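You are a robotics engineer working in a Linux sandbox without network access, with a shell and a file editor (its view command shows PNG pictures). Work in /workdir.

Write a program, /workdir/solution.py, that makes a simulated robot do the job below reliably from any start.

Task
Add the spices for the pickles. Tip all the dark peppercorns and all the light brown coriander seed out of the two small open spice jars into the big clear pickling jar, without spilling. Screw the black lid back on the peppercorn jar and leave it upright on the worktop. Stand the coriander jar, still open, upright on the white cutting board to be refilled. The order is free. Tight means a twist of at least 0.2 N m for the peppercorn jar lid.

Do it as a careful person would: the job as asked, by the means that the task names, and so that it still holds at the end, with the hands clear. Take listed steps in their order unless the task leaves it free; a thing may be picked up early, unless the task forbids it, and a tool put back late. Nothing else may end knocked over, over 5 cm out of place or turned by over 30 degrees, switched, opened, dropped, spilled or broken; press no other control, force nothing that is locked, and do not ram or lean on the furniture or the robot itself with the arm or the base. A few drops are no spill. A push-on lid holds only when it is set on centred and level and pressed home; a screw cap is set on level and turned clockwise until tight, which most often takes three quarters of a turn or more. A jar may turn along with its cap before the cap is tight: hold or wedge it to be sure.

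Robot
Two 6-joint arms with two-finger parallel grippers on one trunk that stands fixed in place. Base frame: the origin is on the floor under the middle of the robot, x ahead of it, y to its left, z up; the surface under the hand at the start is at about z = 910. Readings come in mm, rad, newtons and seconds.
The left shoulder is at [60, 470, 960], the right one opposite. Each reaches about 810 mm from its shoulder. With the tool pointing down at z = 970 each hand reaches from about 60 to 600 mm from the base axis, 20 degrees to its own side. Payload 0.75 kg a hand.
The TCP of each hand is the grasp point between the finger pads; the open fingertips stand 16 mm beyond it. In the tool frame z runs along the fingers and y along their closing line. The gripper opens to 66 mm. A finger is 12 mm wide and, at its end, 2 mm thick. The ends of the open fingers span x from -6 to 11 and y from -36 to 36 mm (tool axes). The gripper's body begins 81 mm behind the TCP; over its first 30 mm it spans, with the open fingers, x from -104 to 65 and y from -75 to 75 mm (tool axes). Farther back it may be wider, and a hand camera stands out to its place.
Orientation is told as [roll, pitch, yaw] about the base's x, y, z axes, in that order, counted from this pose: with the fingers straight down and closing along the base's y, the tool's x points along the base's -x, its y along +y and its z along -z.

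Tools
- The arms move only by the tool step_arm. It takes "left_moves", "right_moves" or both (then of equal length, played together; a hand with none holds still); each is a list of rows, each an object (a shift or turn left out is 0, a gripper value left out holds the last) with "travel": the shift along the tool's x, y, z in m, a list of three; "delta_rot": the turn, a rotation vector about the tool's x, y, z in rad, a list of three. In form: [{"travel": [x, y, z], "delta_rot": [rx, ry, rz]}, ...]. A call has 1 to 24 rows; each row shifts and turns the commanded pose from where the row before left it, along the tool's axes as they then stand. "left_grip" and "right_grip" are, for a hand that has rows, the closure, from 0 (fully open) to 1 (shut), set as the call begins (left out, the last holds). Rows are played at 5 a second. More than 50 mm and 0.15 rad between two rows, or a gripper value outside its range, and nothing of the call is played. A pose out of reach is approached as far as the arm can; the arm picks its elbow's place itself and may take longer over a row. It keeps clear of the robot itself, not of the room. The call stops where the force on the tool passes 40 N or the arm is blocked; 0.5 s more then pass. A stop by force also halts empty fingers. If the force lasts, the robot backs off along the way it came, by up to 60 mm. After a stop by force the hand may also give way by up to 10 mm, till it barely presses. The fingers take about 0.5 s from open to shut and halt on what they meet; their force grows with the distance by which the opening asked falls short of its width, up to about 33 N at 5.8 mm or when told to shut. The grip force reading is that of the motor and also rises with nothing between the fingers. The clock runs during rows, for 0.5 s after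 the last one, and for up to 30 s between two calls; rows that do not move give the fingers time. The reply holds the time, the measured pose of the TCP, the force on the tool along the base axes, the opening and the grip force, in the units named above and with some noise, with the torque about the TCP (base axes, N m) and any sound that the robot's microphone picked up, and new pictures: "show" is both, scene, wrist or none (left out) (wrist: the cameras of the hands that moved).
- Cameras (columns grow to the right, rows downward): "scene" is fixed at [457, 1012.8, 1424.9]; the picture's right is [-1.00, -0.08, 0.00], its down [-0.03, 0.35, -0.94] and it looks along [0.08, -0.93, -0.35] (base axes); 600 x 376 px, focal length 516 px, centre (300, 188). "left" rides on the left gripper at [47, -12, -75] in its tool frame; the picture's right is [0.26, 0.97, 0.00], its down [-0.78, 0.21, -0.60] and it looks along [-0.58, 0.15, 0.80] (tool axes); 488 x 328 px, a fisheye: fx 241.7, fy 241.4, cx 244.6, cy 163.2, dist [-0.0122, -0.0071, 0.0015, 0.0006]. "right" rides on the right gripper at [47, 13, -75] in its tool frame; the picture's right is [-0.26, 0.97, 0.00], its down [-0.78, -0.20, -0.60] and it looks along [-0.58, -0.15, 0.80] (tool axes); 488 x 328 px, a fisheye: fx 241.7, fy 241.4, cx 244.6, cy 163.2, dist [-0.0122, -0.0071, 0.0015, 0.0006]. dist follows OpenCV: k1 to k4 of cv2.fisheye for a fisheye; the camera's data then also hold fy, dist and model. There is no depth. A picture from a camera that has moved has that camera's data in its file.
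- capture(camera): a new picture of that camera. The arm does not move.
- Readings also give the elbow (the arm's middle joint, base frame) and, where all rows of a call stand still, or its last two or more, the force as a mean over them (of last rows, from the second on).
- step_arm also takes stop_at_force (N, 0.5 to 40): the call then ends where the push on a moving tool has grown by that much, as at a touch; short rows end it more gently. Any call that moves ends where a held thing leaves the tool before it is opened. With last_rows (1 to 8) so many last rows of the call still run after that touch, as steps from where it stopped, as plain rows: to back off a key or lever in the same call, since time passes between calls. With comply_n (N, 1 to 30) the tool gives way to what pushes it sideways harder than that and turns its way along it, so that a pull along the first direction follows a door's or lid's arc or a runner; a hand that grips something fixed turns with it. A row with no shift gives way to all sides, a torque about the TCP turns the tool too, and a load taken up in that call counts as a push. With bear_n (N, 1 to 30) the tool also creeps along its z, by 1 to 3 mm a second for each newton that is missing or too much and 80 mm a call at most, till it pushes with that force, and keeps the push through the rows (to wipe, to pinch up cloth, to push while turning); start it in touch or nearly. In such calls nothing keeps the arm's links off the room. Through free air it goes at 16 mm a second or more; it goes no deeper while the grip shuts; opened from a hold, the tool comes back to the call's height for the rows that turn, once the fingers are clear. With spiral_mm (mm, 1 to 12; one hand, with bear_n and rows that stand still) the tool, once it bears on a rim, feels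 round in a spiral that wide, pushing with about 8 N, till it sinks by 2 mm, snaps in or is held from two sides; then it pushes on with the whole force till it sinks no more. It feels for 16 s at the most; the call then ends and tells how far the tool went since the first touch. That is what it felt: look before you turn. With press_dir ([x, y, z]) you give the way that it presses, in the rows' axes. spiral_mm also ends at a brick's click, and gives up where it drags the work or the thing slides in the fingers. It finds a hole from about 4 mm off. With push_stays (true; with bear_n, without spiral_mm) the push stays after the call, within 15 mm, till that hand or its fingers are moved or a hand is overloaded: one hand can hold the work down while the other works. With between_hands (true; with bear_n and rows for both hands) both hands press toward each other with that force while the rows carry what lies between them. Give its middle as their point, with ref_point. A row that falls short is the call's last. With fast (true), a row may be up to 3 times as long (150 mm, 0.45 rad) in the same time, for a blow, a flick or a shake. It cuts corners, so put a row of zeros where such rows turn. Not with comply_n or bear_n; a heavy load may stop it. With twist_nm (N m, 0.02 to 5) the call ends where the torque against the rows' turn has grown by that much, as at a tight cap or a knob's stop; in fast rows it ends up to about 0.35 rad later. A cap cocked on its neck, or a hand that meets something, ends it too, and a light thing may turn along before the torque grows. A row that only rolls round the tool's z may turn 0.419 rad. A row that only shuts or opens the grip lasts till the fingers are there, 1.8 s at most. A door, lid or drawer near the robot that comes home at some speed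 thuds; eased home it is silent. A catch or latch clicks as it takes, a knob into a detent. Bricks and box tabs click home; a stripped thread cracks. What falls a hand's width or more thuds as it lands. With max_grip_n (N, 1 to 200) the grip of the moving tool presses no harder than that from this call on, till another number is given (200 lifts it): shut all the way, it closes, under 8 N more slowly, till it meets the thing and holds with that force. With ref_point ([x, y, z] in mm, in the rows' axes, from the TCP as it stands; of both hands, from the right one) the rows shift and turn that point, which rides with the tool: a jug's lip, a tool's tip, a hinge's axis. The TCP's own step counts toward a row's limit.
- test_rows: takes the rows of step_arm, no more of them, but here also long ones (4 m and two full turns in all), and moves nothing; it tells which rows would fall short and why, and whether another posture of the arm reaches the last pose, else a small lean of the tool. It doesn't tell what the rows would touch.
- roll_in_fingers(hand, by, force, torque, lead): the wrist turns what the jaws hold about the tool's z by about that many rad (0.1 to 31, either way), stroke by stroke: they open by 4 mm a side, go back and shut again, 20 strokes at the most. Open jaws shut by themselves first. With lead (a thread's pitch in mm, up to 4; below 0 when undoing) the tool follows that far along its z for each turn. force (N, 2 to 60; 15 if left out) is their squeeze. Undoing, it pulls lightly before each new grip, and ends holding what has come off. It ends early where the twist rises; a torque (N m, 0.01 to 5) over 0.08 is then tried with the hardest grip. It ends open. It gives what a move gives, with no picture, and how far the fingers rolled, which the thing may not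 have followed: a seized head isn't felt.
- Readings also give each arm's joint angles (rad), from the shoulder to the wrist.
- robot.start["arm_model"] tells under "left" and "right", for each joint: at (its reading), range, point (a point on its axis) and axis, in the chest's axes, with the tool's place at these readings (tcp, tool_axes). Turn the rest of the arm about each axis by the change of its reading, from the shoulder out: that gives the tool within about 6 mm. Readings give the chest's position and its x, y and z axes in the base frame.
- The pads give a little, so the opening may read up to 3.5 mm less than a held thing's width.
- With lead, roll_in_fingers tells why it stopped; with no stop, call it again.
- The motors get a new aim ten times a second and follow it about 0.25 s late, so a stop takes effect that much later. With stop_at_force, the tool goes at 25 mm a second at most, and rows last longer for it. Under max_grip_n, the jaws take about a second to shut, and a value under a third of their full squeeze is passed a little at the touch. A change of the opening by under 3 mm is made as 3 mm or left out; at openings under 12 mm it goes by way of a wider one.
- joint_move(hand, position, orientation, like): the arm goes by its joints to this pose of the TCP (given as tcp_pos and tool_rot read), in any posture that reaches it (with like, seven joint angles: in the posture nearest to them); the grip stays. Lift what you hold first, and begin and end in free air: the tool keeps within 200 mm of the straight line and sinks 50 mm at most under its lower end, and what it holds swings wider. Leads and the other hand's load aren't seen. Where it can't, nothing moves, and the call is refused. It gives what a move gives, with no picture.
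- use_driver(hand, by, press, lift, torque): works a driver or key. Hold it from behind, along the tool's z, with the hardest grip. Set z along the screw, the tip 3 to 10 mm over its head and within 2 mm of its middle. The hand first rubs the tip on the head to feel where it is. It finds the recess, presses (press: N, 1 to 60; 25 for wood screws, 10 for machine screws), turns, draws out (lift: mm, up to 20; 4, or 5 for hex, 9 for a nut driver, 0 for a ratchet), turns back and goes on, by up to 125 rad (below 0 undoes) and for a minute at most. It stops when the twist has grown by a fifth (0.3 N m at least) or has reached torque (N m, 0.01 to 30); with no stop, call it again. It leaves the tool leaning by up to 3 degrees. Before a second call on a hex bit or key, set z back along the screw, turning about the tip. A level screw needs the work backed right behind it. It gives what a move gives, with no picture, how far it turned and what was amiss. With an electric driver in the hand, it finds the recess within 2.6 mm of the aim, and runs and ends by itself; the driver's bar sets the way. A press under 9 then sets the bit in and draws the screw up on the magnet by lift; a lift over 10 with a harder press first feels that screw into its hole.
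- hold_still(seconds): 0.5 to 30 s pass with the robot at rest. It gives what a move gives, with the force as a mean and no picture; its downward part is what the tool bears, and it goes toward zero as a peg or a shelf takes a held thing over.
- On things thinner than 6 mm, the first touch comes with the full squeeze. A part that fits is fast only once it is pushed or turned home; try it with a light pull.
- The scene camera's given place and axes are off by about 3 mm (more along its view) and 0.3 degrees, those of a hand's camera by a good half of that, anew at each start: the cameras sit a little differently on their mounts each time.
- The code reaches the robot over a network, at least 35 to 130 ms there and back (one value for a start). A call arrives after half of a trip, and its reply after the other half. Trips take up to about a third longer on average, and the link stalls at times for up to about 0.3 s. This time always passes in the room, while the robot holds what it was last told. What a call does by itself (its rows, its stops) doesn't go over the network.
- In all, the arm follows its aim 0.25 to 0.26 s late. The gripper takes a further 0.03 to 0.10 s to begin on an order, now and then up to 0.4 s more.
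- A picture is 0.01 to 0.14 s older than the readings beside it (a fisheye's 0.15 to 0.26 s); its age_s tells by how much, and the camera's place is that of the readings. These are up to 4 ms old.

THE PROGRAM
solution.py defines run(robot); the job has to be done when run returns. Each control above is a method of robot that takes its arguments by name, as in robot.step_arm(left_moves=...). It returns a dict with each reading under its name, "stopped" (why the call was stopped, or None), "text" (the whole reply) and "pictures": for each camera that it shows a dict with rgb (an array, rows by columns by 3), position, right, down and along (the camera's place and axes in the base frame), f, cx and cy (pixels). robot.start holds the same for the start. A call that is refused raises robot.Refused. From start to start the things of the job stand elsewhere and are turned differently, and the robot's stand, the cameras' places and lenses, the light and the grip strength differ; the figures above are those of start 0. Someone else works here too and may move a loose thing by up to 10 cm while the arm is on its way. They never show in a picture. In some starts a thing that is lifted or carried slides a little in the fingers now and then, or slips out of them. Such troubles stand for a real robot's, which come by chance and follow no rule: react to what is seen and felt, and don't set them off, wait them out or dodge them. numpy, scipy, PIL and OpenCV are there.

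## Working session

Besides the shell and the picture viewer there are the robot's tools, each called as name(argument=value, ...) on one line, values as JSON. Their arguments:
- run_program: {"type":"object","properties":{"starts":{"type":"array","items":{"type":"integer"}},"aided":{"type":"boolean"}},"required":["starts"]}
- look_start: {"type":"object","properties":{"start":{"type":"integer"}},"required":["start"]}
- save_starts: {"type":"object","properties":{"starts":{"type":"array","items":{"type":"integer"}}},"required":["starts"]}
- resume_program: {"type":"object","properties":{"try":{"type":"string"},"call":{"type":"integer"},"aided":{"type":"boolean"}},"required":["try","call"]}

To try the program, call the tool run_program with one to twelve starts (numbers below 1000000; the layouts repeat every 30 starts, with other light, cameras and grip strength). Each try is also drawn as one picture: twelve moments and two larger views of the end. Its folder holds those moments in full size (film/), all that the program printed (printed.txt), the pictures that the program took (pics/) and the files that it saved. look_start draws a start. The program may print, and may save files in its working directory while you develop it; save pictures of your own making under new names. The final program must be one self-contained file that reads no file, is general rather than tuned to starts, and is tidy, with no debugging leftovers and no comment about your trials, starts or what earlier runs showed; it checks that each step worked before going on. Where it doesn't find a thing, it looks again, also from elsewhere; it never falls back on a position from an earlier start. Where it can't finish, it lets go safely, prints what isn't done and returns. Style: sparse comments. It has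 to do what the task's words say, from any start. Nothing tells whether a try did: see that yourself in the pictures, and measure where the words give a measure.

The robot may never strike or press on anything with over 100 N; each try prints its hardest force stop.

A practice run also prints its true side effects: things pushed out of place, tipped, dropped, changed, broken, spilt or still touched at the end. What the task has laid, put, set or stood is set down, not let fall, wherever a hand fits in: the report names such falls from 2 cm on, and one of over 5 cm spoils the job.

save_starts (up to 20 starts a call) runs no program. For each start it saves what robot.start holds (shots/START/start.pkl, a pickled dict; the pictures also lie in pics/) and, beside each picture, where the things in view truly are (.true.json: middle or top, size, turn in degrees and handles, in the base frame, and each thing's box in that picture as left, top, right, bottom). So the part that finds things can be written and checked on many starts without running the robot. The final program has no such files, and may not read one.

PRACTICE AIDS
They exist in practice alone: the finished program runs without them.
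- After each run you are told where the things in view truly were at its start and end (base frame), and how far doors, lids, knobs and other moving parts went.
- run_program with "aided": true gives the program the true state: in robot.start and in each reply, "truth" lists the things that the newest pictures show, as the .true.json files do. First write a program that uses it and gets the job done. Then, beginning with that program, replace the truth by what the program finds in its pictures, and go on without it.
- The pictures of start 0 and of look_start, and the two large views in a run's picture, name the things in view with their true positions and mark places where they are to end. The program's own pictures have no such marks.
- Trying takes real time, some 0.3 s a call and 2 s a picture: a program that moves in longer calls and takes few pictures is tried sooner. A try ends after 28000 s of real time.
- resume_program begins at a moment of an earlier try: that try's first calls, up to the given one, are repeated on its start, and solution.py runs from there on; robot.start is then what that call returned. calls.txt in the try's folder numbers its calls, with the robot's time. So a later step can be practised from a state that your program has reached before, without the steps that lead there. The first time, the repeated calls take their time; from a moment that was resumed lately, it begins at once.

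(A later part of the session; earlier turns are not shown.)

```bash
cd /workdir/dev; cat src/c_arm.py
```

```text
# ---------------------------------------------------------------- one arm

DROOP = np.array([0, 13, -4, 0, 5, 0]) / 1000   # how far each joint rests from its aim, rad
STICK = np.array([2.5, 13, 6, 3, 4, 3]) / 1000  # and how far friction holds it back
RUN_UP = np.array([4, 8, 8, 8, 8, 8]) / 1000
OPEN = 66.0
HAND = np.array(                                # balls that cover the open hand: tool x, y, z, radius
    [(x, side * y, z, radius) for side in (-1, 1) for x, y, z, radius in (
        (1, 35, 10, 6), (0, 39, -5, 7), (0, 46, -22, 13), (0, 53, -45, 21), (0, 51, -68, 22), (47, 12, -88, 18),
        (-15, 20, -97, 19), (15, 20, -97, 19), (-15, 58, -97, 20), (15, 58, -97, 20))]
    + [(-85, 0, -115, 32), (-50, 0, -120, 25), (0, 0, -130, 35), (0, 0, -165, 38), (0, 0, -200, 38)], float)


def sweep(first, last):
    """Even steps of the joints."""
    n = max(1, math.ceil(np.linalg.norm((last - first) * [16, 16, 12, 9, 9, 8])))
    return np.linspace(first, last, n + 1)[1:]


def backed(T, distance):
    return shifted(T, -distance * T[:3, 2])


def stack(thing, T):
    """Balls that cover a thing with its foot at the pose T."""
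    core = np.outer(np.linspace(thing.radius - 4, thing.height - thing.radius + 4, 3), UP)
    return np.c_[apply(T, core), [thing.radius] * 3]


class Arm:
    """One arm, steered in the corrected frame. `held` is its load's pose in the tool's frame."""

    def __init__(self, robot, name):
        start = robot.start
        self.robot, self.name = robot, name
        self.chain = Chain(start["arm_model"][name], np.array(start["chest position"]))
        self.side = float(np.sign(self.chain.shoulder[1]))
        self.error = np.zeros(len(ERROR_SPREAD))
        self.window = self.load = self.held = self.gripped = None
        self.note(start)
        self.forget_aim()
        picture = start["pictures"][name]
        u, _, vt = np.linalg.svd(np.column_stack([picture[k] for k in ("right", "down", "along")]))
        self.mount = inv(self.read) @ pose(u @ vt, picture["position"])

    def note(self, reply):
        self.reply = reply
        turn = Rotation.from_euler("xyz", reply[self.name + "_tool_rot"]).as_matrix()
        self.read = pose(turn @ FINGERS_DOWN, reply[self.name + "_tcp_pos"])
        self.angles = self.chain.inverse(self.read)
        self.width, self.squeeze = reply[self.name + "_gripper_width"], reply[self.name + "_finger_force"]

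    def foot(self, error):
        R = rot(error[9:12])
        return pose(R, self.chain.shoulder - R @ self.chain.shoulder + error[6:9])

    def tool(self, angles=None, error=None):
        """Where the tool truly is when the motors read these angles."""
        angles = self.angles if angles is None else angles
        error = self.error if error is None else error
        return self.foot(error) @ self.chain.forward(angles + error[:6])

    def camera(self, angles, error=None):
        error = self.error if error is None else error
        return self.tool(angles, error) @ nudged(self.mount, error[12:])

    def solve(self, T):
        """The motor angles that put the tool truly at T."""
        return self.chain.inverse(inv(self.foot(self.error)) @ T) - self.error[:6]

    def bearing(self, point):
        return math.atan2(point[1] - self.chain.shoulder[1], point[0] - self.chain.shoulder[0])

    def distance(self, point):
        return float(np.linalg.norm((point - self.chain.shoulder)[:2]))

    def slack(self, path):
        """How far, in hundredths of a rad, a path keeps from joint limits, a straight arm and a straight wrist."""
        path = np.array(path)
        if len(path) > 1 and np.abs(np.diff(path, axis=0)).max() > 1.2:
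            return -100.0
        true = path + self.error[:6]
        return 100 * min((path - self.chain.low).min(), (self.chain.high - path).min(),
                         true[:, 2].min() - 0.1, true[:, 4].min() - 0.12)

    def balls(self, angles, width=OPEN):
        """Balls that cover the arm and the hand: x, y, z, radius."""
        elbow, wrist, T = self.chain.links(angles + self.error[:6])
        hand = HAND[:, :3] - np.outer(np.sign(HAND[:, 1]) * (HAND[:, 2] > -80), [0, (OPEN - width) / 2, 0])
        centres = np.vstack([self.chain.shoulder + np.outer([0.4, 0.6, 0.8], elbow - self.chain.shoulder),
                             elbow + np.outer(np.arange(6) / 6, wrist - elbow), apply(T, hand)])
        return np.c_[apply(self.foot(self.error), centres), np.r_[[55] * 4, [40] * 5, HAND[:, 3]]]

    def bulk(self, angles=None):
        """The same with the fingers as they are, and with the load."""
        angles = self.goal if angles is None else angles
        balls = self.balls(angles, self.width)
        return np.vstack([balls, stack(self.load, self.tool(angles) @ self.held)]) if self.load else balls

    def forget_aim(self):
        """After the robot has steered by itself, carry on from where the tool stands."""
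        self.goal, self.aim = self.angles, self.read
        self.way, self.trim = np.zeros(6), DROOP.copy()

    def rows(self, path):
        """Rows through these motor angles, each aimed past its goal by the joints' friction."""
        if self.slack([self.goal, *path]) < -10:
            raise Trouble(f"the {self.name} arm cannot reach where it is to go")
        rows = []
        for angles in path:
            change = angles - self.goal
            self.way = np.where(np.abs(change) > 4e-4, np.sign(change), self.way)
            self.goal = angles
            for T in line(self.aim, self.chain.forward(angles - DROOP + self.way * STICK + self.trim), 48, 0.145):
                step = inv(self.aim) @ T
                rows.append({"travel": (step[:3, 3] / 1000).tolist(), "delta_rot": rotvec(step[:3, :3]).tolist()})
                self.aim = T
        return rows

    def feel(self, rows, **options):
        """Play rows that may be ended early; says whether they were."""
        for k in range(0, len(rows), 24):
            self.note(self.robot.step_arm(**{self.name + "_moves": rows[k:k + 24]}, **options))
            if self.reply["stopped"] or "out of reach" in self.reply["text"]:
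                self.forget_aim()
                return True
        return False

    def play(self, rows, **options):
        if self.feel(rows, **options):
            raise Trouble(self.reply["stopped"] or f"the {self.name} arm fell short")
        if self.load and not self.holds():
            self.note(self.robot.hold_still(seconds=0.7))
            if not self.holds():
                raise Trouble(f"the {self.load.name} has slipped out of the fingers")

    def follow(self, poses):
        self.play(self.rows([self.solve(T) for T in poses]))

    def move(self, T, step=20.0):
        self.follow(line(self.tool(self.goal), T, step))

    def settle(self, within=1.5):
        """Correct the aim until the tool stands at its goal, with the joints always coming from the same side."""
        goal, start = self.goal, self.goal - self.way * RUN_UP
        for _ in range(4):
            off = difference(self.tool(goal), self.tool())
            if np.linalg.norm(off[:3]) < within and np.linalg.norm(off[3:]) < within * 0.5 * DEG:
                break
            self.trim = np.clip(self.trim + goal - self.angles, -0.06, 0.06)
            self.play(self.rows([start, start, goal]))

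    def parked(self):
        return np.abs(self.goal - self.chain.home).max() < 0.05

    def holds(self):
        return self.squeeze > 8 and abs(self.width - self.gripped) < 4

    def shut(self, thing):
        """Close the fingers; says whether they have met something as wide as the thing."""
        self.play([{}] * 3, **{self.name + "_grip": 1.0})
        self.gripped = self.width
        return self.holds() and -6 < self.width - 2 * thing.radius < 3

    def open(self):
        self.load = None
        for _ in range(3):
            self.feel([{}] * 3, **{self.name + "_grip": 0.0})
            if self.width > OPEN - 3:
                return
        raise Trouble(f"the {self.name} hand does not open")

    def look(self):
        self.play([{}], show="wrist")
        return View(self.reply["pictures"][self.name], self, self.angles)
```

```bash
cd /workdir/dev; cat src/d_scene.py
```

```text
# ---------------------------------------------------------------- the things

def ring(radius, height, count, middle=0, span=360, thickness=0.0):
    """A level circle or arc, in degrees from the viewer (at +x): points, tangents, sideways offsets."""
    a = (middle + ((np.arange(count) + 0.5) / count - 0.5) * span) * DEG
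    return np.c_[radius * np.cos(a), radius * np.sin(a), np.full(count, height), -np.sin(a), np.cos(a), 0 * a,
                 thickness / 2 * (-1) ** np.arange(count)]


def flanks(low, high, count):
    """The same for both sides of a silhouette, from one (radius, height) to another."""
    side = np.c_[np.linspace((0, *low), (0, *high), count),
                 np.tile(unit(np.subtract((0, *high), (0, *low))), (count, 1)), np.zeros(count)]
    return np.vstack([side, side * [1, -1, 1, 1, -1, 1, 1]])


def lattice(*spans):
    """All whole-numbered points within these spans of zero."""
    return np.array(list(itertools.product(*(range(-n, n + 1) for n in spans))), float)


class Look:
    """How a round thing shows: its edges, and tints as (marks on it, marks beside it, colour between them)."""

    def __init__(self, edges, *tints):
        self.edges, self.tints = np.vstack(edges), tints
        self.middle = self.edges[:, 2].mean()

    def score(self, views, feet, axes=UP, tinted=True):
        """How well the views agree with the thing having its foot and its axis at each of these."""
        feet, axes = np.broadcast_arrays(np.atleast_2d(feet), axes)
        total, weight = np.zeros((2, len(feet)))
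        for view in views:
            middles = feet + axes * self.middle
            eye = view.T[:3, 3] - middles
            far = np.linalg.norm(eye, axis=1)
            use = view.sample(view.gray, middles[:, None])[1][:, 0] & (far < 650)
            if not use.any():
                continue
            side = unit(np.cross(axes[use], eye[use]))
            frames = np.stack([np.cross(side, axes[use]), side, axes[use]], axis=1)
            foot = feet[use, None]
            tangents = self.edges[:, 3:6] @ frames
            points = foot + self.edges[:, :3] @ frames + self.edges[:, 6:] * unit(np.cross(tangents, eye[use, None]))
            dx, dy = unit(view.project(points + tangents) - view.project(points)).transpose(2, 0, 1)
            edge, seen = view.sample(view.edges(max(1, round(500 / np.median(far)) / 2)), points)
            agree = np.mean(seen * (edge[..., 0] * (dx * dx - dy * dy) + edge[..., 1] * 2 * dx * dy), axis=1)
            for *marks, colour in self.tints if tinted else ():
                (on, free_on), (off, free_off) = (view.sample(view.colour, foot + m[:, :3] @ frames) for m in marks)
                contrast = (on.mean(axis=1) - off.mean(axis=1)) @ colour
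                agree += np.minimum(contrast, 0.15) * (free_on.all(axis=1) & free_off.all(axis=1))
            near = np.minimum(1, (330 / far[use]) ** 2)
            total[use] += near * agree
            weight[use] += near * seen.mean(axis=1)
        return total / (weight + 0.15 * len(views))


class Thing:
    """A round thing: its bulk as (radius, height) drums, a sure score, its look, and those when fallen empty or full."""

    def __init__(self, name, bulk, sure, standing, *fallen):
        self.name, self.bulk, self.sure, self.standing, self.fallen = name, bulk, sure, standing, fallen
        self.radius, self.height = bulk[0][0], bulk[-1][1]
        self.foot, self.axis = None, UP
        self.full = self.unsure = self.lost = False

    def lies(self):
        return self.axis[2] < 0.5

    def look(self, axis):
        return self.fallen[self.full] if axis[2] < 0.5 else self.standing

    def middle(self):
        return self.foot + self.axis * self.look(self.axis).middle

    def drums(self):
        """Upright drums that cover it where it is: a point on the axis, the radius and the top."""
        if self.lies():
            return [(self.foot + along * self.axis, 30, self.foot[2] + self.radius) for along in (15, 45, 78)]
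        return [(self.foot, radius, self.foot[2] + height) for radius, height in self.bulk]


GREEN = np.array([-1.0, 2.0, -1.0])
BLACK = np.array([0.25, -0.95, 0.5])
SEATED = 85.5  # height of the lid's lower edge on the neck before it is turned
BODY = [ring(24, 43.5, 10), flanks((24, 47), (24, 61), 3), flanks((21.5, 8), (21.5, 20), 2)]
LABEL = [ring(24, 43.5, 16), ring(23, 66, 12), flanks((24, 46), (24, 63), 5)]
PAPER = lattice(0, 2, 1) * [0, 8, 5] + 54 * UP, flanks((33, 45), (33, 65), 3), (-0.3, 0, 0.45)
SEEDS = lattice(0, 1, 1) * 8 + 18 * UP, flanks((33, 8), (33, 30), 3), (-0.08, -0.06, -0.08)


def spice_jar(name, colour):
    neck = [ring(18.6, 77.7, 24, thickness=2.0), flanks((23, 66), (19.5, 73), 2)]
    tint = ring(18.6, 77.7, 8), flanks((32, 45), (30, 80), 3), colour
    return Thing(name, [(24, 93)], 0.24, Look(neck + BODY, tint),
                 Look(neck + LABEL, tint, PAPER), Look(neck + LABEL, tint, PAPER, SEEDS))


def small_lid(name, colour):
    tint = ring(12, 15, 6), ring(30, 7, 8), colour
    return Thing(name, [(20, 15)], 0.38, Look([ring(20, 14, 20), ring(20, 0, 8, 0, 180)], tint))


def capped_jar():
    lid = [ring(20, 97.5, 28), ring(20, 83.5, 8, 0, 180), ring(18.6, 77.7, 6, 0, 120, thickness=2.0)]
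    tint = ring(12, 98, 6), flanks((32, 70), (30, 95), 3), BLACK
    return Thing("capped jar", [(24, 99)], 0.24, Look(lid + BODY, tint), Look(lid + LABEL, tint, PAPER))


def pickling_jar():
    edges = [ring(55.3, 186.5, 40, thickness=7), ring(50, 180, 8, 180, 125), ring(50, 155.5, 8, 180, 100)]
    tint = ring(55.3, 186.5, 16), ring(68, 190, 16), (-0.3, 0, 0.15)
    return Thing("pickling jar", [(80, 150), (59, 190)], 0.15, Look(edges, tint))


def outline(*arcs):
    """Marks just on the dark and just on the light side of arcs, each led by its dark side's sign."""
    return [np.vstack([ring(radius + side * dark, *rest)[:, :3] for dark, radius, *rest in arcs])
            for side in (0.75, -0.75)]


NECK_RING = outline((1, 17, 78, 40), (-1, 20, 78, 40))
LID_OUTLINE = outline((-1, 20, 14.5, 28, 180, 160), (-1, 20, 0, 20, 0, 120))
LID_TOP = outline((-1, 20, 14.5, 40, 180, 220))


def pinpoint(view, foot, marks, spans, pull=0.0):
    """The foot within these spans, in mm, at which an outline shows most sharply; and that sharpness."""
    toward = unit((view.T[:3, 3] - foot) * [1, 1, 0])
    frame = np.array([toward, np.cross(UP, toward), UP])
    best = foot
    for shifts in lattice(*spans), 0.25 * lattice(*np.minimum(spans, 4)):
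        feet = best + shifts @ frame
        dark, light = (view.sample(view.colour, feet[:, None] + side @ frame)[0][..., 0] for side in marks)
        scores = np.tanh((light - dark) / 0.35).mean(axis=1) - pull * np.sum((feet - foot) ** 2, axis=1)
        best = feet[np.argmax(scores)]
    return best, scores.max()


def seeds_seen(arm, views):
    """The share of the held jar's bottom that is dark in all these views, whatever lies behind it."""
    points = np.vstack([ring(radius, height, radius * 2)[:, :3] for radius in (4, 10, 15) for height in (5, 10, 15)])
    dark = True
    for view in views:
        gray, seen = view.sample(blur(view.gray, 1.5), apply(arm.tool(view.angles) @ arm.held, points)[None])
        dark = dark & seen & (gray < 0.45 * np.percentile(view.gray, 80))
    return dark.sum() / max(1, seen.sum())


BOARD_HEIGHT = 10.0
CLUTTER_HEIGHT = 75.0


def depth(mask):
    """How far each cell of the worktop grid lies inside the mask."""
    return ndimage.distance_transform_edt(mask) * WORKTOP.cell


def opened(mask, radius):
    return depth(depth(mask) <= radius) <= radius


def closed(mask, radius):
    return ~opened(~mask, radius)


def largest(mask):
    parts = ndimage.label(mask)[0]
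    return mask & (parts == np.argmax(np.bincount(parts.ravel(), mask.ravel())))


def read_map(field, points):
    return ndimage.map_coordinates(field, np.moveaxis(WORKTOP.index(points), -1, 0), order=1, mode="nearest")


class Room:
    """Distance maps of the worktop, the white board and the clutter, from the colours seen on them."""

    def __init__(self, views, specks):
        cells = np.round(WORKTOP.index(specks)).astype(int)
        stone = np.zeros(WORKTOP.shape, bool)
        stone[tuple(cells[((cells >= 0) & (cells < WORKTOP.shape)).all(axis=1)].T)] = True
        layers = []
        for view in views:
            colour, seen = WORKTOP.flatten(view, view.colour, BOARD_HEIGHT)
            if (seen & stone).sum() > 30:
                colour -= np.median(colour[seen & grown(stone, 5)], axis=0)
                layers.append(np.ma.array(colour, mask=np.dstack([~seen] * 3)))
        colour = blur(np.ma.median(np.ma.stack(layers), axis=0).filled(0), 1.5)
        bluish, bright = colour[..., 2] - colour[..., 0] > 0.2, colour.mean(axis=2)
        green = colour @ GREEN > 0.24
        white = bluish & (bright > 0.15) & (bright > ndimage.maximum_filter(bright, 7) - 0.06)

        slab = largest(opened(closed(bluish & (bright > 0.15) | green, 24), 100))
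        room = depth(white) * slab
        if room.max() < 50:
            raise Trouble("no free part of a white board is seen")
        board = depth(~largest(room > 40)) <= 50
        clutter = opened(closed(bluish | green, 10) & ~board, 26) | green & slab

        top = np.zeros(WORKTOP.shape, np.uint8)
        solid = opened(closed(stone | slab, 40), 30).astype(np.uint8)
        cv2.fillConvexPoly(top, cv2.convexHull(cv2.findNonZero(solid)), 1)
        self.to_edge = depth(np.pad(top, 1))[1:-1, 1:-1]
        self.to_clutter = depth(~clutter)
        self.to_board = depth(~board)
        self.on_board = depth(board)

    def support(self, points):
        """The points, set on the worktop or on the board."""
        return np.c_[points[:, :2], TOP + BOARD_HEIGHT * (read_map(self.to_board, points) == 0)]
```

```bash
cd /workdir/dev; cat src/e_plan.py
```

```text
# ---------------------------------------------------------------- planning

APPROACH = 70.0  # the straight way in to a grip
LIFT = 40.0
ENOUGH = 9.0     # margins are mm of clearance or hundredths of a rad of joint travel, whichever is less
TIGHTEST = -5.0  # the balls and drums are larger than what they cover by more than this
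GOOD = 18.0
AMPLE = 30.0


def grip(dip, height, beyond=0.0):
    """A standing thing's pose in the tool, with the point at `height` on its axis `beyond` the TCP."""
    return inv(backed(pose(tool_frame(0, dip * DEG), height * UP), beyond))


POURING_GRIPS = [grip(20, 52), grip(27, 52), grip(34, 52)]
MOVING_GRIPS = POURING_GRIPS + [grip(45, 55), grip(56, 56)]
HOLDING_GRIP = grip(5, 63, 5)
RAISING_GRIPS = MOVING_GRIPS + [HOLDING_GRIP]
TURNING_GRIP = grip(90, 8, 11.5)
LID_GRIPS = [TURNING_GRIP, grip(104, 8.5, 11.5), grip(118, 9, 11.5), grip(70, 9, 11.5)]
LOOK_ROLL, FULL_ROLL = 62, 170


def tipped(held, mouth, azimuth, roll):
    """The tool's pose with its jar rolled by so many degrees and the lip just short of the mouth's middle."""
    R = tool_frame(azimuth, np.interp(abs(roll), [0, 120, FULL_ROLL], [10, 10, 3]) * DEG, roll * DEG)
    axis = R @ held[:3, 2]
    lip = R @ apply(held, 93 * UP) - 15 * (UP - axis * axis[2])
    short = np.interp(abs(roll), [0, LOOK_ROLL], [50, 0]) * heading(azimuth) + 18 * axis
    height = np.interp(abs(roll), [0, LOOK_ROLL, 100, 130, FULL_ROLL], [275, 275, 262, 260, 291])
    return pose(R, at(mouth - short - lip, height))


def choose(spots, *ratings):
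    """The first spot that all ratings give a good margin, else the best one; and that margin."""
    best = None, 0.0
    for foot in spots:
        margin = AMPLE
        for rating in ratings:
            if margin > best[1]:
                margin = min(margin, rating(foot))
        if margin > best[1]:
            best = foot, margin
        if margin > GOOD:
            break
    return best


class Planner:
    def __init__(self, arms, things):
        self.arms, self.things = arms, things
        self.room = None

    def other(self, arm):
        return self.arms[1 - self.arms.index(arm)]

    def gaps(self, balls, ignore=(), floor=False, beside=None):
        """For each row of balls, its least distance from the room, the things and the balls `beside`."""
        centres = balls[..., :3]
        solids = [(read_map(self.room.to_clutter, centres), TOP + CLUTTER_HEIGHT)]
        if floor:
            solids += [(0, TOP), (read_map(self.room.to_board, centres), TOP + BOARD_HEIGHT)]
        for thing in self.things:
            if thing.foot is not None and thing not in ignore and all(arm.load is not thing for arm in self.arms):
                solids += [(np.linalg.norm((centres - point)[..., :2], axis=-1) - radius, top)
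                           for point, radius, top in thing.drums()]
        gaps = [np.hypot(np.maximum(out, 0), np.maximum(centres[..., 2] - top, 0)) for out, top in solids]
        if beside is not None:
            gaps.append((np.linalg.norm(centres[..., None, :] - beside[:, :3], axis=-1) - beside[:, 3]).min(axis=-1))
        return (np.min(gaps, axis=0) - balls[..., 3]).min(axis=-1)

    def margin(self, arm, poses, ignore=(), beside=None, width=OPEN):
        path = [arm.solve(T) for T in poses]
        slack = arm.slack(path)
        if slack < 0:
            return slack - AMPLE
        balls = np.array([arm.balls(angles, width) for angles in path])
        return min(slack, AMPLE, self.gaps(balls, ignore, beside=beside).min())

    def stance(self, arm, foot, held, ignore, beside=None, axis=UP):
        """The best margin for this grip of a thing at this foot, and the tool's pose for it."""
        def option(turn):
            R = np.column_stack([-UP, np.cross(UP, axis), axis]) if axis[2] < 0.5 else about_z(arm.bearing(foot) + turn)
            T = pose(R, foot) @ inv(held)
            margin = self.margin(arm, [backed(T, APPROACH), T, shifted(T, LIFT * UP)], ignore, beside)
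            return margin - abs(turn), turn, margin, T

        if axis[2] < 0.5:
            return option(0)[2:]
        turn = max(map(option, np.arange(-180, 180, 12) * DEG))[1]
        return max(map(option, turn + np.array([-8, -4, 0, 4, 8]) * DEG))[2:]

    def best_grip(self, arm, foot, grips, ignore, beside=None, axis=UP):
        """Margin, grip and tool pose; a later grip has to be clearly better than an earlier one."""
        best = None
        for held in grips:
            margin, T = self.stance(arm, foot, held, ignore, beside, axis)
            if best is None or margin > best[0] + 3:
                best = margin, held, T
            if best[0] > GOOD:
                break
        return best

    def pouring(self, arm, held, jar):
        """The best margin for pouring into the jar, the tool's azimuth and the way to roll."""
        options = []
        for turn, way in itertools.product(np.arange(-1.2, 1.21, 0.1), (-1, 1)):
            azimuth = arm.bearing(jar.foot) + turn
            poses = [tipped(held, jar.foot, azimuth, way * roll) for roll in np.linspace(0, FULL_ROLL + 10, 9)]
            margin = arm.slack([arm.solve(T) for T in poses])
            options.append((min(margin, AMPLE) - 3 * abs(turn), margin, azimuth, way))
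        return max(options)[1:]

    def stroke(self, arm, foot, ignore, holder, spare=0.0):
        """The longest clockwise run of headings through which the hand can turn a lid on a jar at this foot."""
        runs = [[]]
        for roll in np.arange(160, -161, -10) * DEG:
            turn = arm.bearing(foot) + roll
            T = pose(about_z(turn), foot + (SEATED - 3) * UP) @ inv(TURNING_GRIP)
            if self.margin(arm, [shifted(T, 30 * UP), T], ignore, holder - [0, 0, 0, spare], 48) > ENOUGH + spare:
                runs[-1].append(turn)
            else:
                runs.append([])
        return max(runs, key=len)[:19]

    def capping(self, turner, foot, ignore, spare=0.0):
        """The margin for one hand to hold a jar at this foot while the other turns its lid."""
        holder = self.other(turner)
        margin, T = self.stance(holder, foot, HOLDING_GRIP, ignore)
        if margin < ENOUGH:
            return margin
        headings = self.stroke(turner, foot, ignore, holder.balls(holder.solve(T), 46), spare)
        return min(margin, 1.5 * (len(headings) - 1))

    def spots(self, thing, near, ignore=()):
        """Free places on the worktop, the nearest to `near` first."""
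        feet = WORKTOP.points()[::8, ::8].reshape(-1, 3)
        free = (read_map(self.room.to_edge, feet) > 45) & (read_map(self.room.to_board, feet) > 50)
        free &= self.gaps(np.c_[feet, np.full(len(feet), thing.radius)][:, None], [thing, *ignore]) > 35
        return sorted(feet[free], key=lambda foot: np.linalg.norm(foot - near))[:500]

    def board_spots(self):
        feet = WORKTOP.points(BOARD_HEIGHT)[::4, ::4].reshape(-1, 3)
        inside = read_map(self.room.on_board, feet)
        return feet[np.argsort(-inside)[:np.sum(inside > 50)]]

    def viewpoints(self, arm, thing, beside):
        """Tool poses that show the thing between the fingers with nothing in the way, the best first."""
        point = thing.middle()
        options = []
        for turn, dip, far in itertools.product((0, -0.5, 0.5, -1, 1), (92, 78, 105, 68), (270, 330, 400, 470)):
            R = tool_frame(arm.bearing(point) + turn, dip * DEG)
            eye = point - far * R @ [-0.7, 0, 0.714]
            T = pose(R, eye - R @ arm.mount[:3, 3])
            sight = np.c_[np.linspace(eye, point, 8)[:-1], np.linspace(5, 22, 7)][None]
            margin = self.margin(arm, [T], beside=beside)
            if margin > GOOD and self.gaps(sight, [thing], beside=self.other(arm).bulk())[0] > 0:
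                options.append((margin - 6 * abs(turn) - 0.025 * (dip - 92) ** 2 - 0.08 * far, T))
        return [T for _, T in sorted(options, key=lambda option: -option[0])]

    def exits(self, arm, angles):
        """Straight ways up from these angles."""
        T = arm.tool(angles)
        ways = [[angles]]
        for rise, way in itertools.product((60, 130, 210), (UP, UP - 0.7 * heading(angles[0]), 0.6 * UP - T[:3, 2] * [1, 1, 0])):
            ways.append([angles] + [arm.solve(P) for P in line(T, shifted(T, rise * way), 30)])
        return [way for way in ways if len(way) == 1 or arm.slack(way[1:]) > 2]

    def route(self, arm, goal):
        """The shortest of some ways to these angles that keeps clear of everything and spills nothing, or None."""
        paths = []
        for out, back in itertools.product(self.exits(arm, arm.goal), self.exits(arm, goal)):
            for vias in ([], [(out[-1] + back[-1]) / 2 - [0, 0.3, 0, 0, 0, 0]], [arm.chain.home]):
                stops = [out[-1], *vias, back[-1]]
                paths.append(np.vstack([out, *map(sweep, stops, stops[1:]), *back[-2::-1]]))
        beside = self.other(arm).bulk()
        upright = min(math.cos(35 * DEG), (arm.tool(arm.goal) @ arm.held)[2, 2] - 0.06) if arm.load else -1
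        best = -ENOUGH, None
        for path in sorted(paths, key=len):
            if arm.slack(path) < -10:
                continue
            if arm.load and arm.load.full and min((arm.tool(angles) @ arm.held)[2, 2] for angles in path) < upright:
                continue
            balls = np.array([arm.bulk(angles) for angles in path])
            gaps = self.gaps(balls, floor=True, beside=beside)
            gone = np.r_[0, np.cumsum(np.linalg.norm(np.diff(balls[..., :3], axis=0), axis=-1).max(axis=1))]
            need = np.minimum(AMPLE, np.minimum(gaps[0] + 0.12 * gone, gaps[-1] + 0.12 * (gone[-1] - gone)))
            spare = (gaps - need).min()
            if spare > best[0]:
                best = spare, path[1:]
            if spare > -3:
                break
        return best[1]
```

```bash
cd /workdir/dev; sed -n 1,400p src/f_job.py
```

```text
# ---------------------------------------------------------------- the job

SURVEY = [  # x, y to the arm's side, z, azimuth inward, dip, roll
    (380, 340, 1210, -30, 80, 120), (260, 550, 1320, 0, 60, 100), (440, 250, 1260, 10, 50, 120),
    (360, 110, 1280, 40, 50, 120), (330, 250, 1320, -10, 50, 110), (220, 60, 1250, 60, 60, -110),
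    (400, 210, 1250, 100, 50, -120), (350, 240, 1310, 80, 50, -120)]
TIGHT = 0.26  # N m beyond the twist of a freely turning lid
LYING = [heading(azimuth * DEG) for azimuth in range(0, 360, 20)]
PUT_ERROR = 6.0  # how far a thing may come to stand from where it was to be put


def around(foot, reach, cell=2.0):
    return Grid(foot[:2] - reach, foot[:2] + reach, cell)


class Job:
    def __init__(self, robot):
        self.robot = robot
        self.troubles = Trouble, robot.Refused
        self.arms = [Arm(robot, name) for name in ("left", "right")]
        self.big = pickling_jar()
        self.lid = small_lid("black lid", BLACK)
        self.coriander = spice_jar("coriander jar", GREEN)
        self.pepper = spice_jar("peppercorn jar", (-0.1, -0.2, 0.05))
        self.capped = capped_jar()  # takes the place of the lid and the peppercorn jar once they are joined
        self.things = [self.big, self.lid, small_lid("green lid", 0.6 * GREEN), self.coriander, self.pepper]
        for thing in self.things:
            thing.lost = True
        self.things.append(self.capped)
        self.coriander.full = self.pepper.full = True
        self.plan = Planner(self.arms, self.things)
        self.surveys = 0

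    # ---- seeing

    def survey(self):
        """Look the worktop over, each time from other places, and find what is lost."""
        views = []
        shift = 30 * heading(2.4 * self.surveys) * (self.surveys > 0)
        self.surveys += 1
        for arm in self.arms:
            self.park(arm)
        for arm in self.arms:
            views.append(arm.look())
            for x, y, z, azimuth, dip, roll in SURVEY:
                R = tool_frame(-arm.side * azimuth * DEG, dip * DEG, arm.side * roll * DEG)
                arm.play(arm.rows(sweep(arm.goal, arm.solve(pose(R, shift + [x, arm.side * y, z])))))
                views.append(arm.look())
            arm.play(arm.rows(sweep(arm.goal, arm.chain.home)))
        if self.plan.room is None:
            self.plan.room = Room(views, calibrate(self.arms, views))
        jars = self.coriander, self.pepper
        may_be_swapped = all(jar.foot is None for jar in jars)
        for thing in self.things:
            if thing.lost:
                self.locate(thing, views, Grid((200, -680), (760, 560), 4.0), 0.55)
        if may_be_swapped and not any(jar.lost for jar in jars):
            feet = [jar.foot for jar in jars]
            look = self.coriander.standing
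            green = look.score(views, feet) - look.score(views, feet, tinted=False)
            self.pepper.foot, self.coriander.foot = (feet[k] for k in np.argsort(green))

    def search(self, thing, views, grid, ignore=(), axes=(UP,)):
        """The score, foot and axis with which the thing fits best at a free place on the grid."""
        room = self.plan.room
        places = room.support(grid.points().reshape(-1, 3))
        free = read_map(room.to_edge, places) > 0
        if len(axes) > 1:
            free &= read_map(room.to_clutter, places) > 15
        for other in self.things:
            if other is not thing and other not in ignore and self.rests(other):
                free &= np.linalg.norm((places - other.middle())[:, :2], axis=1) > 0.75 * (thing.radius + other.radius)
        places = places[free] if free.any() else places

        def best(places, axes):
            fits = []
            for axis, part in itertools.product(axes, np.array_split(places, 1 + len(places) // 8000)):
                look = thing.look(axis)
                offset = (axis[2] < 0.5) * (thing.radius * UP - look.middle * axis)
                scores = look.score(views, part + offset, axis)
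                fits.append((scores.max(), part[np.argmax(scores)], axis, offset))
            return max(fits, key=lambda fit: fit[0])

        _, place, axis, _ = best(places, axes)
        support = place[2]
        for shifts, turn in (1.5 * lattice(2, 2, 1), 6 * DEG), (0.4 * lattice(3, 3, 2), 2 * DEG):
            turns = lattice(2 * (len(axes) > 1))[:, 0] * turn
            score, place, axis, offset = best(place + shifts, [about_z(a) @ axis for a in turns])
        return score, np.r_[place[:2], support] + offset, axis

    def rests(self, thing):
        return thing.foot is not None and not (thing.lost or thing.unsure or self.carrier(thing))

    def join(self, foot):
        self.capped.foot = foot
        for thing in self.pepper, self.lid:
            thing.foot, thing.unsure, thing.lost = None, False, False

    def locate(self, thing, views, grid, share):
        """Search the grid for the thing, down to a share of its sure score.

        A jar may have fallen over; the lid may be on its jar or have come off it.
        """
        pepper, capped, lid = self.pepper, self.capped, self.lid
        if thing is lid and not pepper.full and self.rests(pepper) and not pepper.lies():
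            near = around(pepper.foot, 12)
            score, foot, _ = self.search(capped, views, near, [pepper])
            if score > max(share * capped.sure, self.search(pepper, views, near)[0]):
                self.join(foot)
                return True
        either = thing is capped or thing is pepper and not pepper.full and (lid.unsure or lid.lost)
        forms = [pepper, capped] if either else [thing]
        score, foot, axis, form = max(((*self.search(form, views, grid, forms), form) for form in forms),
                                      key=lambda fit: fit[0])
        if score < thing.sure and thing.fallen and thing.foot is not None:
            lying = self.search(thing, views, grid, axes=LYING)
            if lying[0] > max(score + 0.03, 1.45 * share * thing.sure):
                score, foot, axis, form = *lying, thing
        if score < share * form.sure:
            return False
        if form is capped:
            self.join(foot)
        elif thing is capped:
            capped.foot, capped.unsure, capped.lost = None, False, False
            lid.foot, lid.unsure = foot, True
        form.foot, form.axis, form.unsure, form.lost = foot, axis, False, False
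        return True

    def sight(self, thing, view):
        """Whether the view shows the thing standing about at its last place; a small thing's place is updated."""
        if thing is self.big:
            here, anywhere = (self.search(thing, [view], around(thing.foot, reach))[0] for reach in (6, 110))
            return here > max(0.1, anywhere - 0.04)
        score, foot, _ = self.search(thing, [view], around(thing.foot, 12))
        if score > thing.sure:
            thing.foot = foot
        return score > thing.sure

    def inspect(self, arm, thing, keep_free=()):
        """Look at the thing from above; unless it plainly stands in its place, look around it from several sides."""
        views, eyes, lay = [], [], thing.lies()
        for T in self.plan.viewpoints(arm, thing, np.vstack([self.plan.other(arm).bulk(), *keep_free])):
            if len(views) < 3 and all(np.linalg.norm(T[:3, 3] - eye) > 90 for eye in eyes):
                eyes.append(T[:3, 3])
                self.travel(arm, T)
                views.append(arm.look())
                if not (thing.unsure or lay) and self.sight(thing, views[-1]):
                    return
        if not views:
            thing.lost = True
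            raise Trouble(f"the {arm.name} hand cannot get a view of the {thing.name}")
        if not self.locate(thing, views, around(thing.middle(), 140, 2.5), 1.1 - 0.13 * len(views)):
            thing.lost = True
            raise Trouble(f"the {thing.name} is not seen where it was")
        if thing.foot is None:
            raise Trouble("the lid is not where it was thought to be")
        if thing.lies() and not lay:
            raise Trouble(f"the {thing.name} has fallen over")

    def glance(self, arm, thing):
        """The thing's foot as a close view shows it; None if it is not about at its place."""
        view = arm.look()
        ahead = unit((thing.middle() - view.T[:3, 3]) * [1, 1, 0])
        shifts = lattice(5, 10, 3) @ [2 * ahead, np.cross(UP, ahead), 0.8 * UP]
        scores = thing.look(thing.axis).score([view], thing.foot + shifts, thing.axis)
        best = np.argmax(scores - 0.004 * np.linalg.norm(shifts, axis=1))
        if scores[best] < 0.15 or np.linalg.norm(shifts[best]) > 11:
            return None
        shift = shifts[best] * [1, 1, 0]
        if thing is self.lid:
            foot, sharpness = pinpoint(view, thing.foot + shift, LID_OUTLINE, (6, 6, 4))
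            return foot if sharpness > 0.4 else None
        return thing.foot + (shift if thing.lies() else shift - ahead * (shift @ ahead))

    def refit(self, arm, view):
        """See how the load lies in the fingers now."""
        thing, T = arm.load, arm.tool(view.angles)
        if thing is self.lid:
            foot, sharpness = pinpoint(view, (T @ arm.held)[:3, 3], LID_OUTLINE, (7, 1, 7), 0.012)
            if sharpness > 0.2:
                arm.held = pose(arm.held[:3, :3], apply(inv(T), foot) * [1, 0, 1])
            return
        for step, turn, spans in ((2.0, 4 * DEG, (7, 7, 4)), (0.5, 1.5 * DEG, (3, 3, 2))):
            changes = lattice(*spans) * [step, step, turn]
            fits = np.array([pose(about_y(a), [x, 0, z]) @ arm.held for x, z, a in changes])
            scores = thing.standing.score([view], (T @ fits)[:, :3, 3], (T @ fits)[:, :3, 2], tinted=False)
            best = np.argmax(scores - 0.004 * np.linalg.norm(changes * [1, 1, 1 / DEG], axis=1))
            if scores[best] < 0.1:
                return
            arm.held = fits[best]

    # ---- moving things

    def travel(self, arm, T):
        other = self.plan.other(arm)
        path = self.plan.route(arm, arm.solve(T))
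        if path is None and not other.load and not other.parked():
            aside = self.plan.route(other, other.chain.home)
            if aside is not None:
                other.play(other.rows(aside))
                path = self.plan.route(arm, arm.solve(T))
        if path is None:
            raise Trouble(f"the {arm.name} arm has no clear way")
        arm.play(arm.rows(path))

    def park(self, arm):
        if self.plan.room and not arm.parked():
            self.travel(arm, arm.tool(arm.chain.home))

    def take(self, arm, thing, grips):
        """Grip the thing where it stands, looking again at each stage of the way there."""
        other = self.plan.other(arm)
        if not other.load:
            self.park(other)
        for _ in range(4):
            self.inspect(arm, thing)
            margin, held, T = self.plan.best_grip(arm, thing.foot, grips, [thing], other.bulk(), thing.axis)
            if margin < TIGHTEST:
                raise Trouble(f"the {arm.name} hand has no room at the {thing.name}")
            self.travel(arm, backed(T, APPROACH))
            arm.settle(2.5)
            foot = self.glance(arm, thing)
            if foot is None:
                continue
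            aim = shifted(T, (foot - thing.foot) * [1, 1, 0])
            arm.move(backed(aim, APPROACH - 15))
            arm.move(aim, 10)
            arm.settle()
            if not thing.lies():
                foot = self.glance(arm, thing)
            if foot is not None:
                closer = shifted(T, (foot - thing.foot) * [1, 1, 0])
                if np.linalg.norm(closer - aim) > 2:
                    arm.move(closer)
                    arm.settle()
                if arm.shut(thing):
                    arm.load, arm.held = thing, pose(held[:3, :3], apply(inv(arm.tool()), foot) * [1, 0, 1])
                    thing.foot, thing.axis = self.resting_place(arm), UP
                    return
                arm.open()
            arm.move(backed(aim, APPROACH), 12)
        thing.lost = True
        raise Trouble(f"the {thing.name} could not be gripped")

    def pick(self, arm, thing, grips):
        self.take(arm, thing, grips)
        arm.move(shifted(arm.tool(arm.goal), LIFT * UP), 12)

    def let_go(self, arm):
        arm.open()
        arm.move(backed(arm.tool(arm.goal), APPROACH), 12)

    def put(self, arm, foot):
        """Set the load down upright at this foot and see that it stands there."""
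        thing = arm.load
        margin, T = self.plan.stance(arm, foot, arm.held, [thing], self.plan.other(arm).bulk())
        if margin < 0:
            raise Trouble(f"the {thing.name} cannot be set down there")
        place = T @ arm.held
        self.travel(arm, shifted(T, LIFT * UP))
        self.refit(arm, arm.look())
        T = place @ inv(arm.held)
        arm.move(shifted(T, 10 * UP), 12)
        arm.settle()
        arm.move(shifted(T, -4 * UP), 4)
        thing.foot = foot
        self.let_go(arm)
        if self.glance(arm, thing) is None:
            self.inspect(arm, thing)

    def carrier(self, thing):
        return next((arm for arm in self.arms if arm.load is thing), None)

    def put_where(self, arm, spots, *ratings):
        beside = self.plan.other(arm).bulk()
        foot, margin = choose(spots, lambda foot: self.plan.stance(arm, foot, arm.held, [arm.load], beside)[0], *ratings)
        if margin < ENOUGH / 2:
            raise Trouble(f"there is no good place for the {arm.load.name}")
        self.put(arm, foot)

    def bring(self, thing, grips, rating, near, first):
        """Unless the thing's place has a fair rating, move it to such a place, close to `near`."""
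        arm = self.carrier(thing)
        if not arm:
            if rating(thing.foot) >= ENOUGH:
                return
            arm = max((first, self.plan.other(first)),
                      key=lambda arm: min(ENOUGH, self.plan.best_grip(arm, thing.foot, grips, [thing])[0]))
            self.pick(arm, thing, grips)
        self.put_where(arm, self.plan.spots(thing, near), rating)

    def fetch(self, arm, jar):
        """Get the jar into this hand; the other hand passes it over the worktop if it is out of reach."""
        if arm.load is not jar:
            self.bring(jar, MOVING_GRIPS, lambda foot: self.plan.best_grip(arm, foot, POURING_GRIPS, [jar])[0],
                       at((300, 0), 0), self.plan.other(arm))
            self.pick(arm, jar, POURING_GRIPS)

    def stand_up(self, jar):
        arm = max(self.arms, key=lambda arm: self.plan.best_grip(arm, jar.foot, RAISING_GRIPS, [jar], axis=jar.axis)[0])
        self.pick(arm, jar, RAISING_GRIPS)
        self.put_where(arm, self.plan.spots(jar, jar.foot))

    # ---- the steps

    def empty(self, jar):
        arm = max(self.arms, key=lambda arm: 100 * min(ENOUGH, self.plan.pouring(arm, POURING_GRIPS[1], self.big)[0])
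                  - 0.1 * arm.distance(jar.foot))
        self.fetch(arm, jar)
        self.pour(arm, self.plan.other(arm))

    def pour(self, arm, watcher):
        """Tip the load out while the other hand's camera watches the pickling jar."""
        def poses(first, last, step):
            angles = np.linspace(first, last, 1 + math.ceil(abs(last - first) / step))
            return [tipped(arm.held, mouth, azimuth, way * angle) for angle in angles]

        def roll(first, last, step):
            arm.follow(poses(first, last, step)[1:])

        for _ in range(4):
            mouth = self.big.foot
            margin, azimuth, way = self.plan.pouring(arm, arm.held, self.big)
            if margin < 0:
                raise Trouble(f"the {arm.name} hand cannot reach the pickling jar")
            self.inspect(watcher, self.big, [arm.bulk(arm.solve(T)) for T in poses(0, FULL_ROLL, 35)])
            if np.linalg.norm(self.big.foot - mouth) > 10:
                continue
            self.travel(arm, tipped(arm.held, mouth, azimuth, 0))
            roll(0, LOOK_ROLL, 7)
            arm.settle(3)
            self.refit(arm, arm.look())
            if self.sight(self.big, watcher.look()):
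                break
            roll(LOOK_ROLL, 0, 7)
            self.big.unsure = True
        else:
            raise Trouble("the pickling jar's mouth is not seen under the lip")
        try:
            roll(LOOK_ROLL, 72, 4)
            arm.settle(3)
            roll(72, 120, 2.5)
            roll(120, FULL_ROLL, 2.5)
            for _ in range(2):
                roll(FULL_ROLL, FULL_ROLL - 16, 8)
                roll(FULL_ROLL - 16, FULL_ROLL, 8)
            arm.play([{}] * 4)
        except Trouble:
            if arm.holds():
                misses = [np.linalg.norm(difference(T, arm.tool())[3:]) for T in poses(0, FULL_ROLL, 1)]
                roll(np.argmin(misses), 0, 7)
            raise
        self.refit(arm, arm.look())
        turned_over = (arm.tool() @ arm.held)[2, 2] < math.cos(135 * DEG)
        views = []
        for first, last in (FULL_ROLL, LOOK_ROLL), (LOOK_ROLL, 0):
            roll(first, last, 8)
            views.append(arm.look())
        if not turned_over or seeds_seen(arm, views) > 0.2:
            raise Trouble(f"the {arm.load.name} is not empty yet")
        arm.load.full = False
        self.park(watcher)

    def stand_on_board(self):
        jar, spots = self.coriander, self.plan.board_spots()
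        arm = min(self.arms, key=lambda arm: arm.distance(spots[0]))
        self.fetch(arm, jar)
        self.put_where(arm, spots)
        if read_map(self.plan.room.on_board, jar.foot[None])[0] < 35:
            raise Trouble("the coriander jar does not stand well within the board")

    def arrange(self, turner):
        """Stand the peppercorn jar where both hands can work on it, and the lid where it can be gripped level."""
        jar, lid, plan = self.pepper, self.lid, self.plan
        holder, both = plan.other(turner), [jar, lid]

        def capping(foot):
            return plan.capping(turner, foot, both, PUT_ERROR)

        def leaves_lid(foot):
            return plan.best_grip(turner, lid.foot, LID_GRIPS, both, stack(jar, pose(np.eye(3), foot)))[0]

        front = at((280, 100 * turner.side), 0)
        site, margin = choose(plan.spots(jar, front), capping, leaves_lid)
        if margin < 1.5 * ENOUGH:
            site, margin = choose(plan.spots(jar, front, [lid]), capping)
            if margin < ENOUGH:
                raise Trouble("there is no place where both hands can work on the peppercorn jar")
            self.bring(jar, MOVING_GRIPS, leaves_lid, site + [0, 150 * turner.side, 0], turner)
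        elif self.carrier(jar):
            self.bring(jar, MOVING_GRIPS, lambda foot: min(capping(foot), leaves_lid(foot)), site, turner)
        if plan.capping(turner, jar.foot, both) >= ENOUGH:
            site = jar.foot
        hold = holder.solve(plan.stance(holder, site, HOLDING_GRIP, both)[1])
        beside = np.vstack([holder.balls(hold), stack(jar, pose(np.eye(3), site))])
        self.bring(lid, LID_GRIPS, lambda foot: plan.stance(turner, foot, TURNING_GRIP, [lid], beside)[0],
                   lid.foot, turner)
        if plan.capping(turner, jar.foot, [jar]) < ENOUGH:
```

```bash
cd /workdir/dev; sed -n 401,800p src/f_job.py
```

```text
            self.bring(jar, MOVING_GRIPS, lambda foot: plan.capping(turner, foot, [jar], PUT_ERROR), site, turner)

    def cap(self):
        """One hand holds the jar on the worktop; the other sets the lid on, unless it lies there, and turns it."""
        plan = self.plan
        if self.capped.foot is None:
            jar = self.pepper
            turner = min(self.arms, key=lambda arm: arm.distance(self.lid.foot))
            self.arrange(turner)
        else:
            jar = self.capped
            turner = max(self.arms, key=lambda arm: plan.capping(arm, jar.foot, [jar]))
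            self.bring(jar, MOVING_GRIPS, lambda foot: plan.capping(turner, foot, [jar]), jar.foot, turner)
        holder = plan.other(turner)
        self.take(holder, jar, [HOLDING_GRIP])
        holder.move(shifted(holder.tool(holder.goal), -2 * UP))
        headings = plan.stroke(turner, jar.foot, [jar, self.lid], holder.balls(holder.goal, holder.width), -2)
        if len(headings) < 5:
            raise Trouble("the hand has no room to turn the lid")
        if jar is self.pepper:
            self.pick(turner, self.lid, [TURNING_GRIP])
            self.seat(turner, holder, headings[0])
        self.screw(turner, holder, headings)
        self.park(turner)
        self.let_go(holder)
        self.inspect(holder, self.capped)

    def seat(self, turner, holder, azimuth):
        """Set the lid level on the neck: by sight, and by feel if it comes to rest on the rim."""
        jar = self.pepper

        def over(height, aside=0.0):
            return pose(about_z(azimuth), jar.foot + height * UP + aside * heading(azimuth)) @ inv(turner.held)

        def lid_place():
            return (turner.tool() @ turner.held)[:3, 3] - jar.foot

        self.travel(turner, over(140, 22))
        turner.settle(2)
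        view = turner.look()
        self.refit(turner, view)
        holder.note(turner.reply)
        jar.foot, sharpness = pinpoint(view, self.resting_place(holder), NECK_RING, (12, 12, 0))
        if sharpness < 0.2:
            raise Trouble("the jar's neck is not seen under the lid")
        turner.move(over(125))
        turner.move(over(104), 8)
        turner.settle(0.7)
        turner.move(over(SEATED - 1), 2)
        sunk = max(SEATED + 4, lid_place()[2] - 5)
        for width in 3, 5:
            if lid_place()[2] > sunk:
                turner.feel([{}] * 4, bear_n=6, spiral_mm=width)
                turner.forget_aim()
        if lid_place()[2] > sunk or np.linalg.norm(lid_place()[:2]) > 8 or not turner.holds():
            before = lid_place()[2]
            turner.move(shifted(turner.tool(), LIFT * UP), 8)
            if lid_place()[2] > before + 0.4 * LIFT:  # else the thread has caught it after all
                raise Trouble("the lid does not go onto the neck")
        self.join(jar.foot)
        turner.load, holder.load = None, self.capped

    def screw(self, turner, holder, headings):
        """Turn the lid stroke by stroke until it has resisted twice running, with the hand at different headings."""
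        jar, twists, resisted = self.capped, [], None

        def on_lid(azimuth, height):
            return pose(about_z(azimuth), jar.foot + height * UP) @ inv(turner.held)

        def regrip(azimuth):
            turner.held = TURNING_GRIP
            self.swing(turner, on_lid(azimuth, SEATED + 20))
            lid, sharpness = pinpoint(turner.look(), jar.foot + (SEATED - 1.5) * UP, LID_TOP, (14, 14, 0))
            if sharpness < 0.33:
                raise Trouble("the lid is not seen on the jar")
            jar.foot = np.r_[lid[:2], jar.foot[2]]
            turner.move(on_lid(azimuth, SEATED + 12))
            turner.move(on_lid(azimuth, SEATED - 1), 6)
            turner.settle(1.2)
            if not turner.shut(self.lid):
                raise Trouble("the lid could not be gripped on the jar")

        def stroke(azimuth, last):
            """Turn in steps that shrink as the twist grows; returns the heading at which the lid is tight, or None."""
            step, tight = 0.04, 0
            while azimuth - step > last:
                azimuth -= step
                turner.feel(turner.rows([turner.solve(on_lid(azimuth, SEATED - 4))]))
                holder.note(turner.reply)
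                if turner.reply["stopped"] or not (turner.holds() and holder.holds()):
                    raise Trouble(turner.reply["stopped"] or "a hand has lost its grip while the lid was turned")
                twists.append(turner.reply[turner.name + "_ft_torque"][2])
                twist = twists[-1] - np.clip(np.median(twists), 0.05, 0.15)
                tight += twist > TIGHT
                if tight == 3:
                    break
                step = 0.04 if twist > TIGHT / 2 else 0.14
            return azimuth if tight > 1 else None

        for count in range(14):
            first = headings[len(headings) // 2 if resisted is not None and headings[0] - resisted < 0.5 else 0]
            last = headings[-1] if count else max(headings[-1], first - 90 * DEG)  # a grip across squares the lid
            if turner.width > OPEN - 3:
                regrip(first)
            before, resisted = resisted, stroke(first, last)
            jar.foot = np.r_[(turner.tool() @ turner.held)[:2, 3], jar.foot[2]]
            turner.open()
            turner.move(shifted(turner.tool(), 24 * UP), 8)
            if before is not None and resisted is not None:
                return
        raise Trouble("the lid does not become tight")

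    def swing(self, arm, T):
        """Go to the pose by the joints if the hand is about there already, else by a planned way."""
        if np.linalg.norm(T[:3, 3] - arm.tool()[:3, 3]) < 20:
            arm.play(arm.rows(sweep(arm.goal, arm.solve(T))))
        else:
            self.travel(arm, T)

    # ---- when something goes wrong

    def resting_place(self, arm):
        """Where the load would stand if it went straight down."""
        return self.plan.room.support((arm.tool() @ arm.held)[None, :3, 3])[0]

    def clearance(self, arm):
        """How high the hand carries its load, if it has one."""
        return (arm.tool() @ arm.held)[2, 3] - self.resting_place(arm)[2] if arm.load and arm.holds() else 0.0

    def release(self, arm):
        """Free the hand: what it still holds is set down first."""
        arm.forget_aim()
        thing = arm.load
        if thing and thing is not self.lid and arm.squeeze > 8 and 28 < arm.width < 40:  # caught by its neck
            arm.held = pose(arm.held[:3, :3], -84 * arm.held[:3, 2])
            arm.gripped = arm.width
        if self.clearance(arm) > 20:
            self.put_where(arm, self.plan.spots(thing, self.resting_place(arm)))
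            return
        if self.clearance(arm) > 2:
            arm.move(shifted(arm.tool(), -self.clearance(arm) * UP), 4)
        if thing:
            thing.foot, thing.unsure, arm.load = self.resting_place(arm), True, None
        if arm.width < OPEN - 3 or self.plan.gaps(arm.bulk()[None])[0] < ENOUGH:
            self.let_go(arm)

    def clear_hands(self):
        if self.plan.room is None:
            return
        for arm in self.arms:
            arm.note(self.robot.hold_still(seconds=0.5))
        for arm in sorted(self.arms, key=lambda arm: (self.clearance(arm) > 20, -arm.tool()[2, 3])):
            for action in self.release, self.park:
                try:
                    action(arm)
                except self.troubles as trouble:
                    print("Trouble:", trouble)

    def recover(self, things):
        """Find what has been dropped, moved or lost, and stand it up if it lies."""
        for thing in things:
            if thing.unsure and not thing.lost:
                self.inspect(min(self.arms, key=lambda arm: arm.distance(thing.foot)), thing)
        if any(thing.lost for thing in things):
            self.survey()
        for thing in things:
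            if thing.lost:
                raise Trouble(f"the {thing.name} is not found")
            if thing.lies():
                self.stand_up(thing)

    def attempt(self, step, needs):
        for count in range(10):
            for thing in needs:
                thing.lost |= count == 5 and thing.foot is not None
            try:
                self.recover(needs)
                step()
                return True
            except self.troubles as trouble:
                print("Trouble:", trouble)
                self.clear_hands()
        return False

    def do(self):
        """Returns the steps that are not done."""
        undone = []
        for steps in (
                [("tip the coriander in", lambda: self.empty(self.coriander), [self.coriander, self.big]),
                 ("stand the coriander jar on the board", self.stand_on_board, [self.coriander])],
                [("tip the peppercorns in", lambda: self.empty(self.pepper), [self.pepper, self.big]),
                 ("screw the lid on the peppercorn jar", self.cap, [self.capped, self.pepper, self.lid])]):
            while steps and self.attempt(*steps[0][1:]):
                steps.pop(0)
            undone += [name for name, _, _ in steps]
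        self.clear_hands()
        return undone


def run(robot):
    undone = Job(robot).do()
    print("Not done: " + "; ".join(undone) + "." if undone else "All done.")
```

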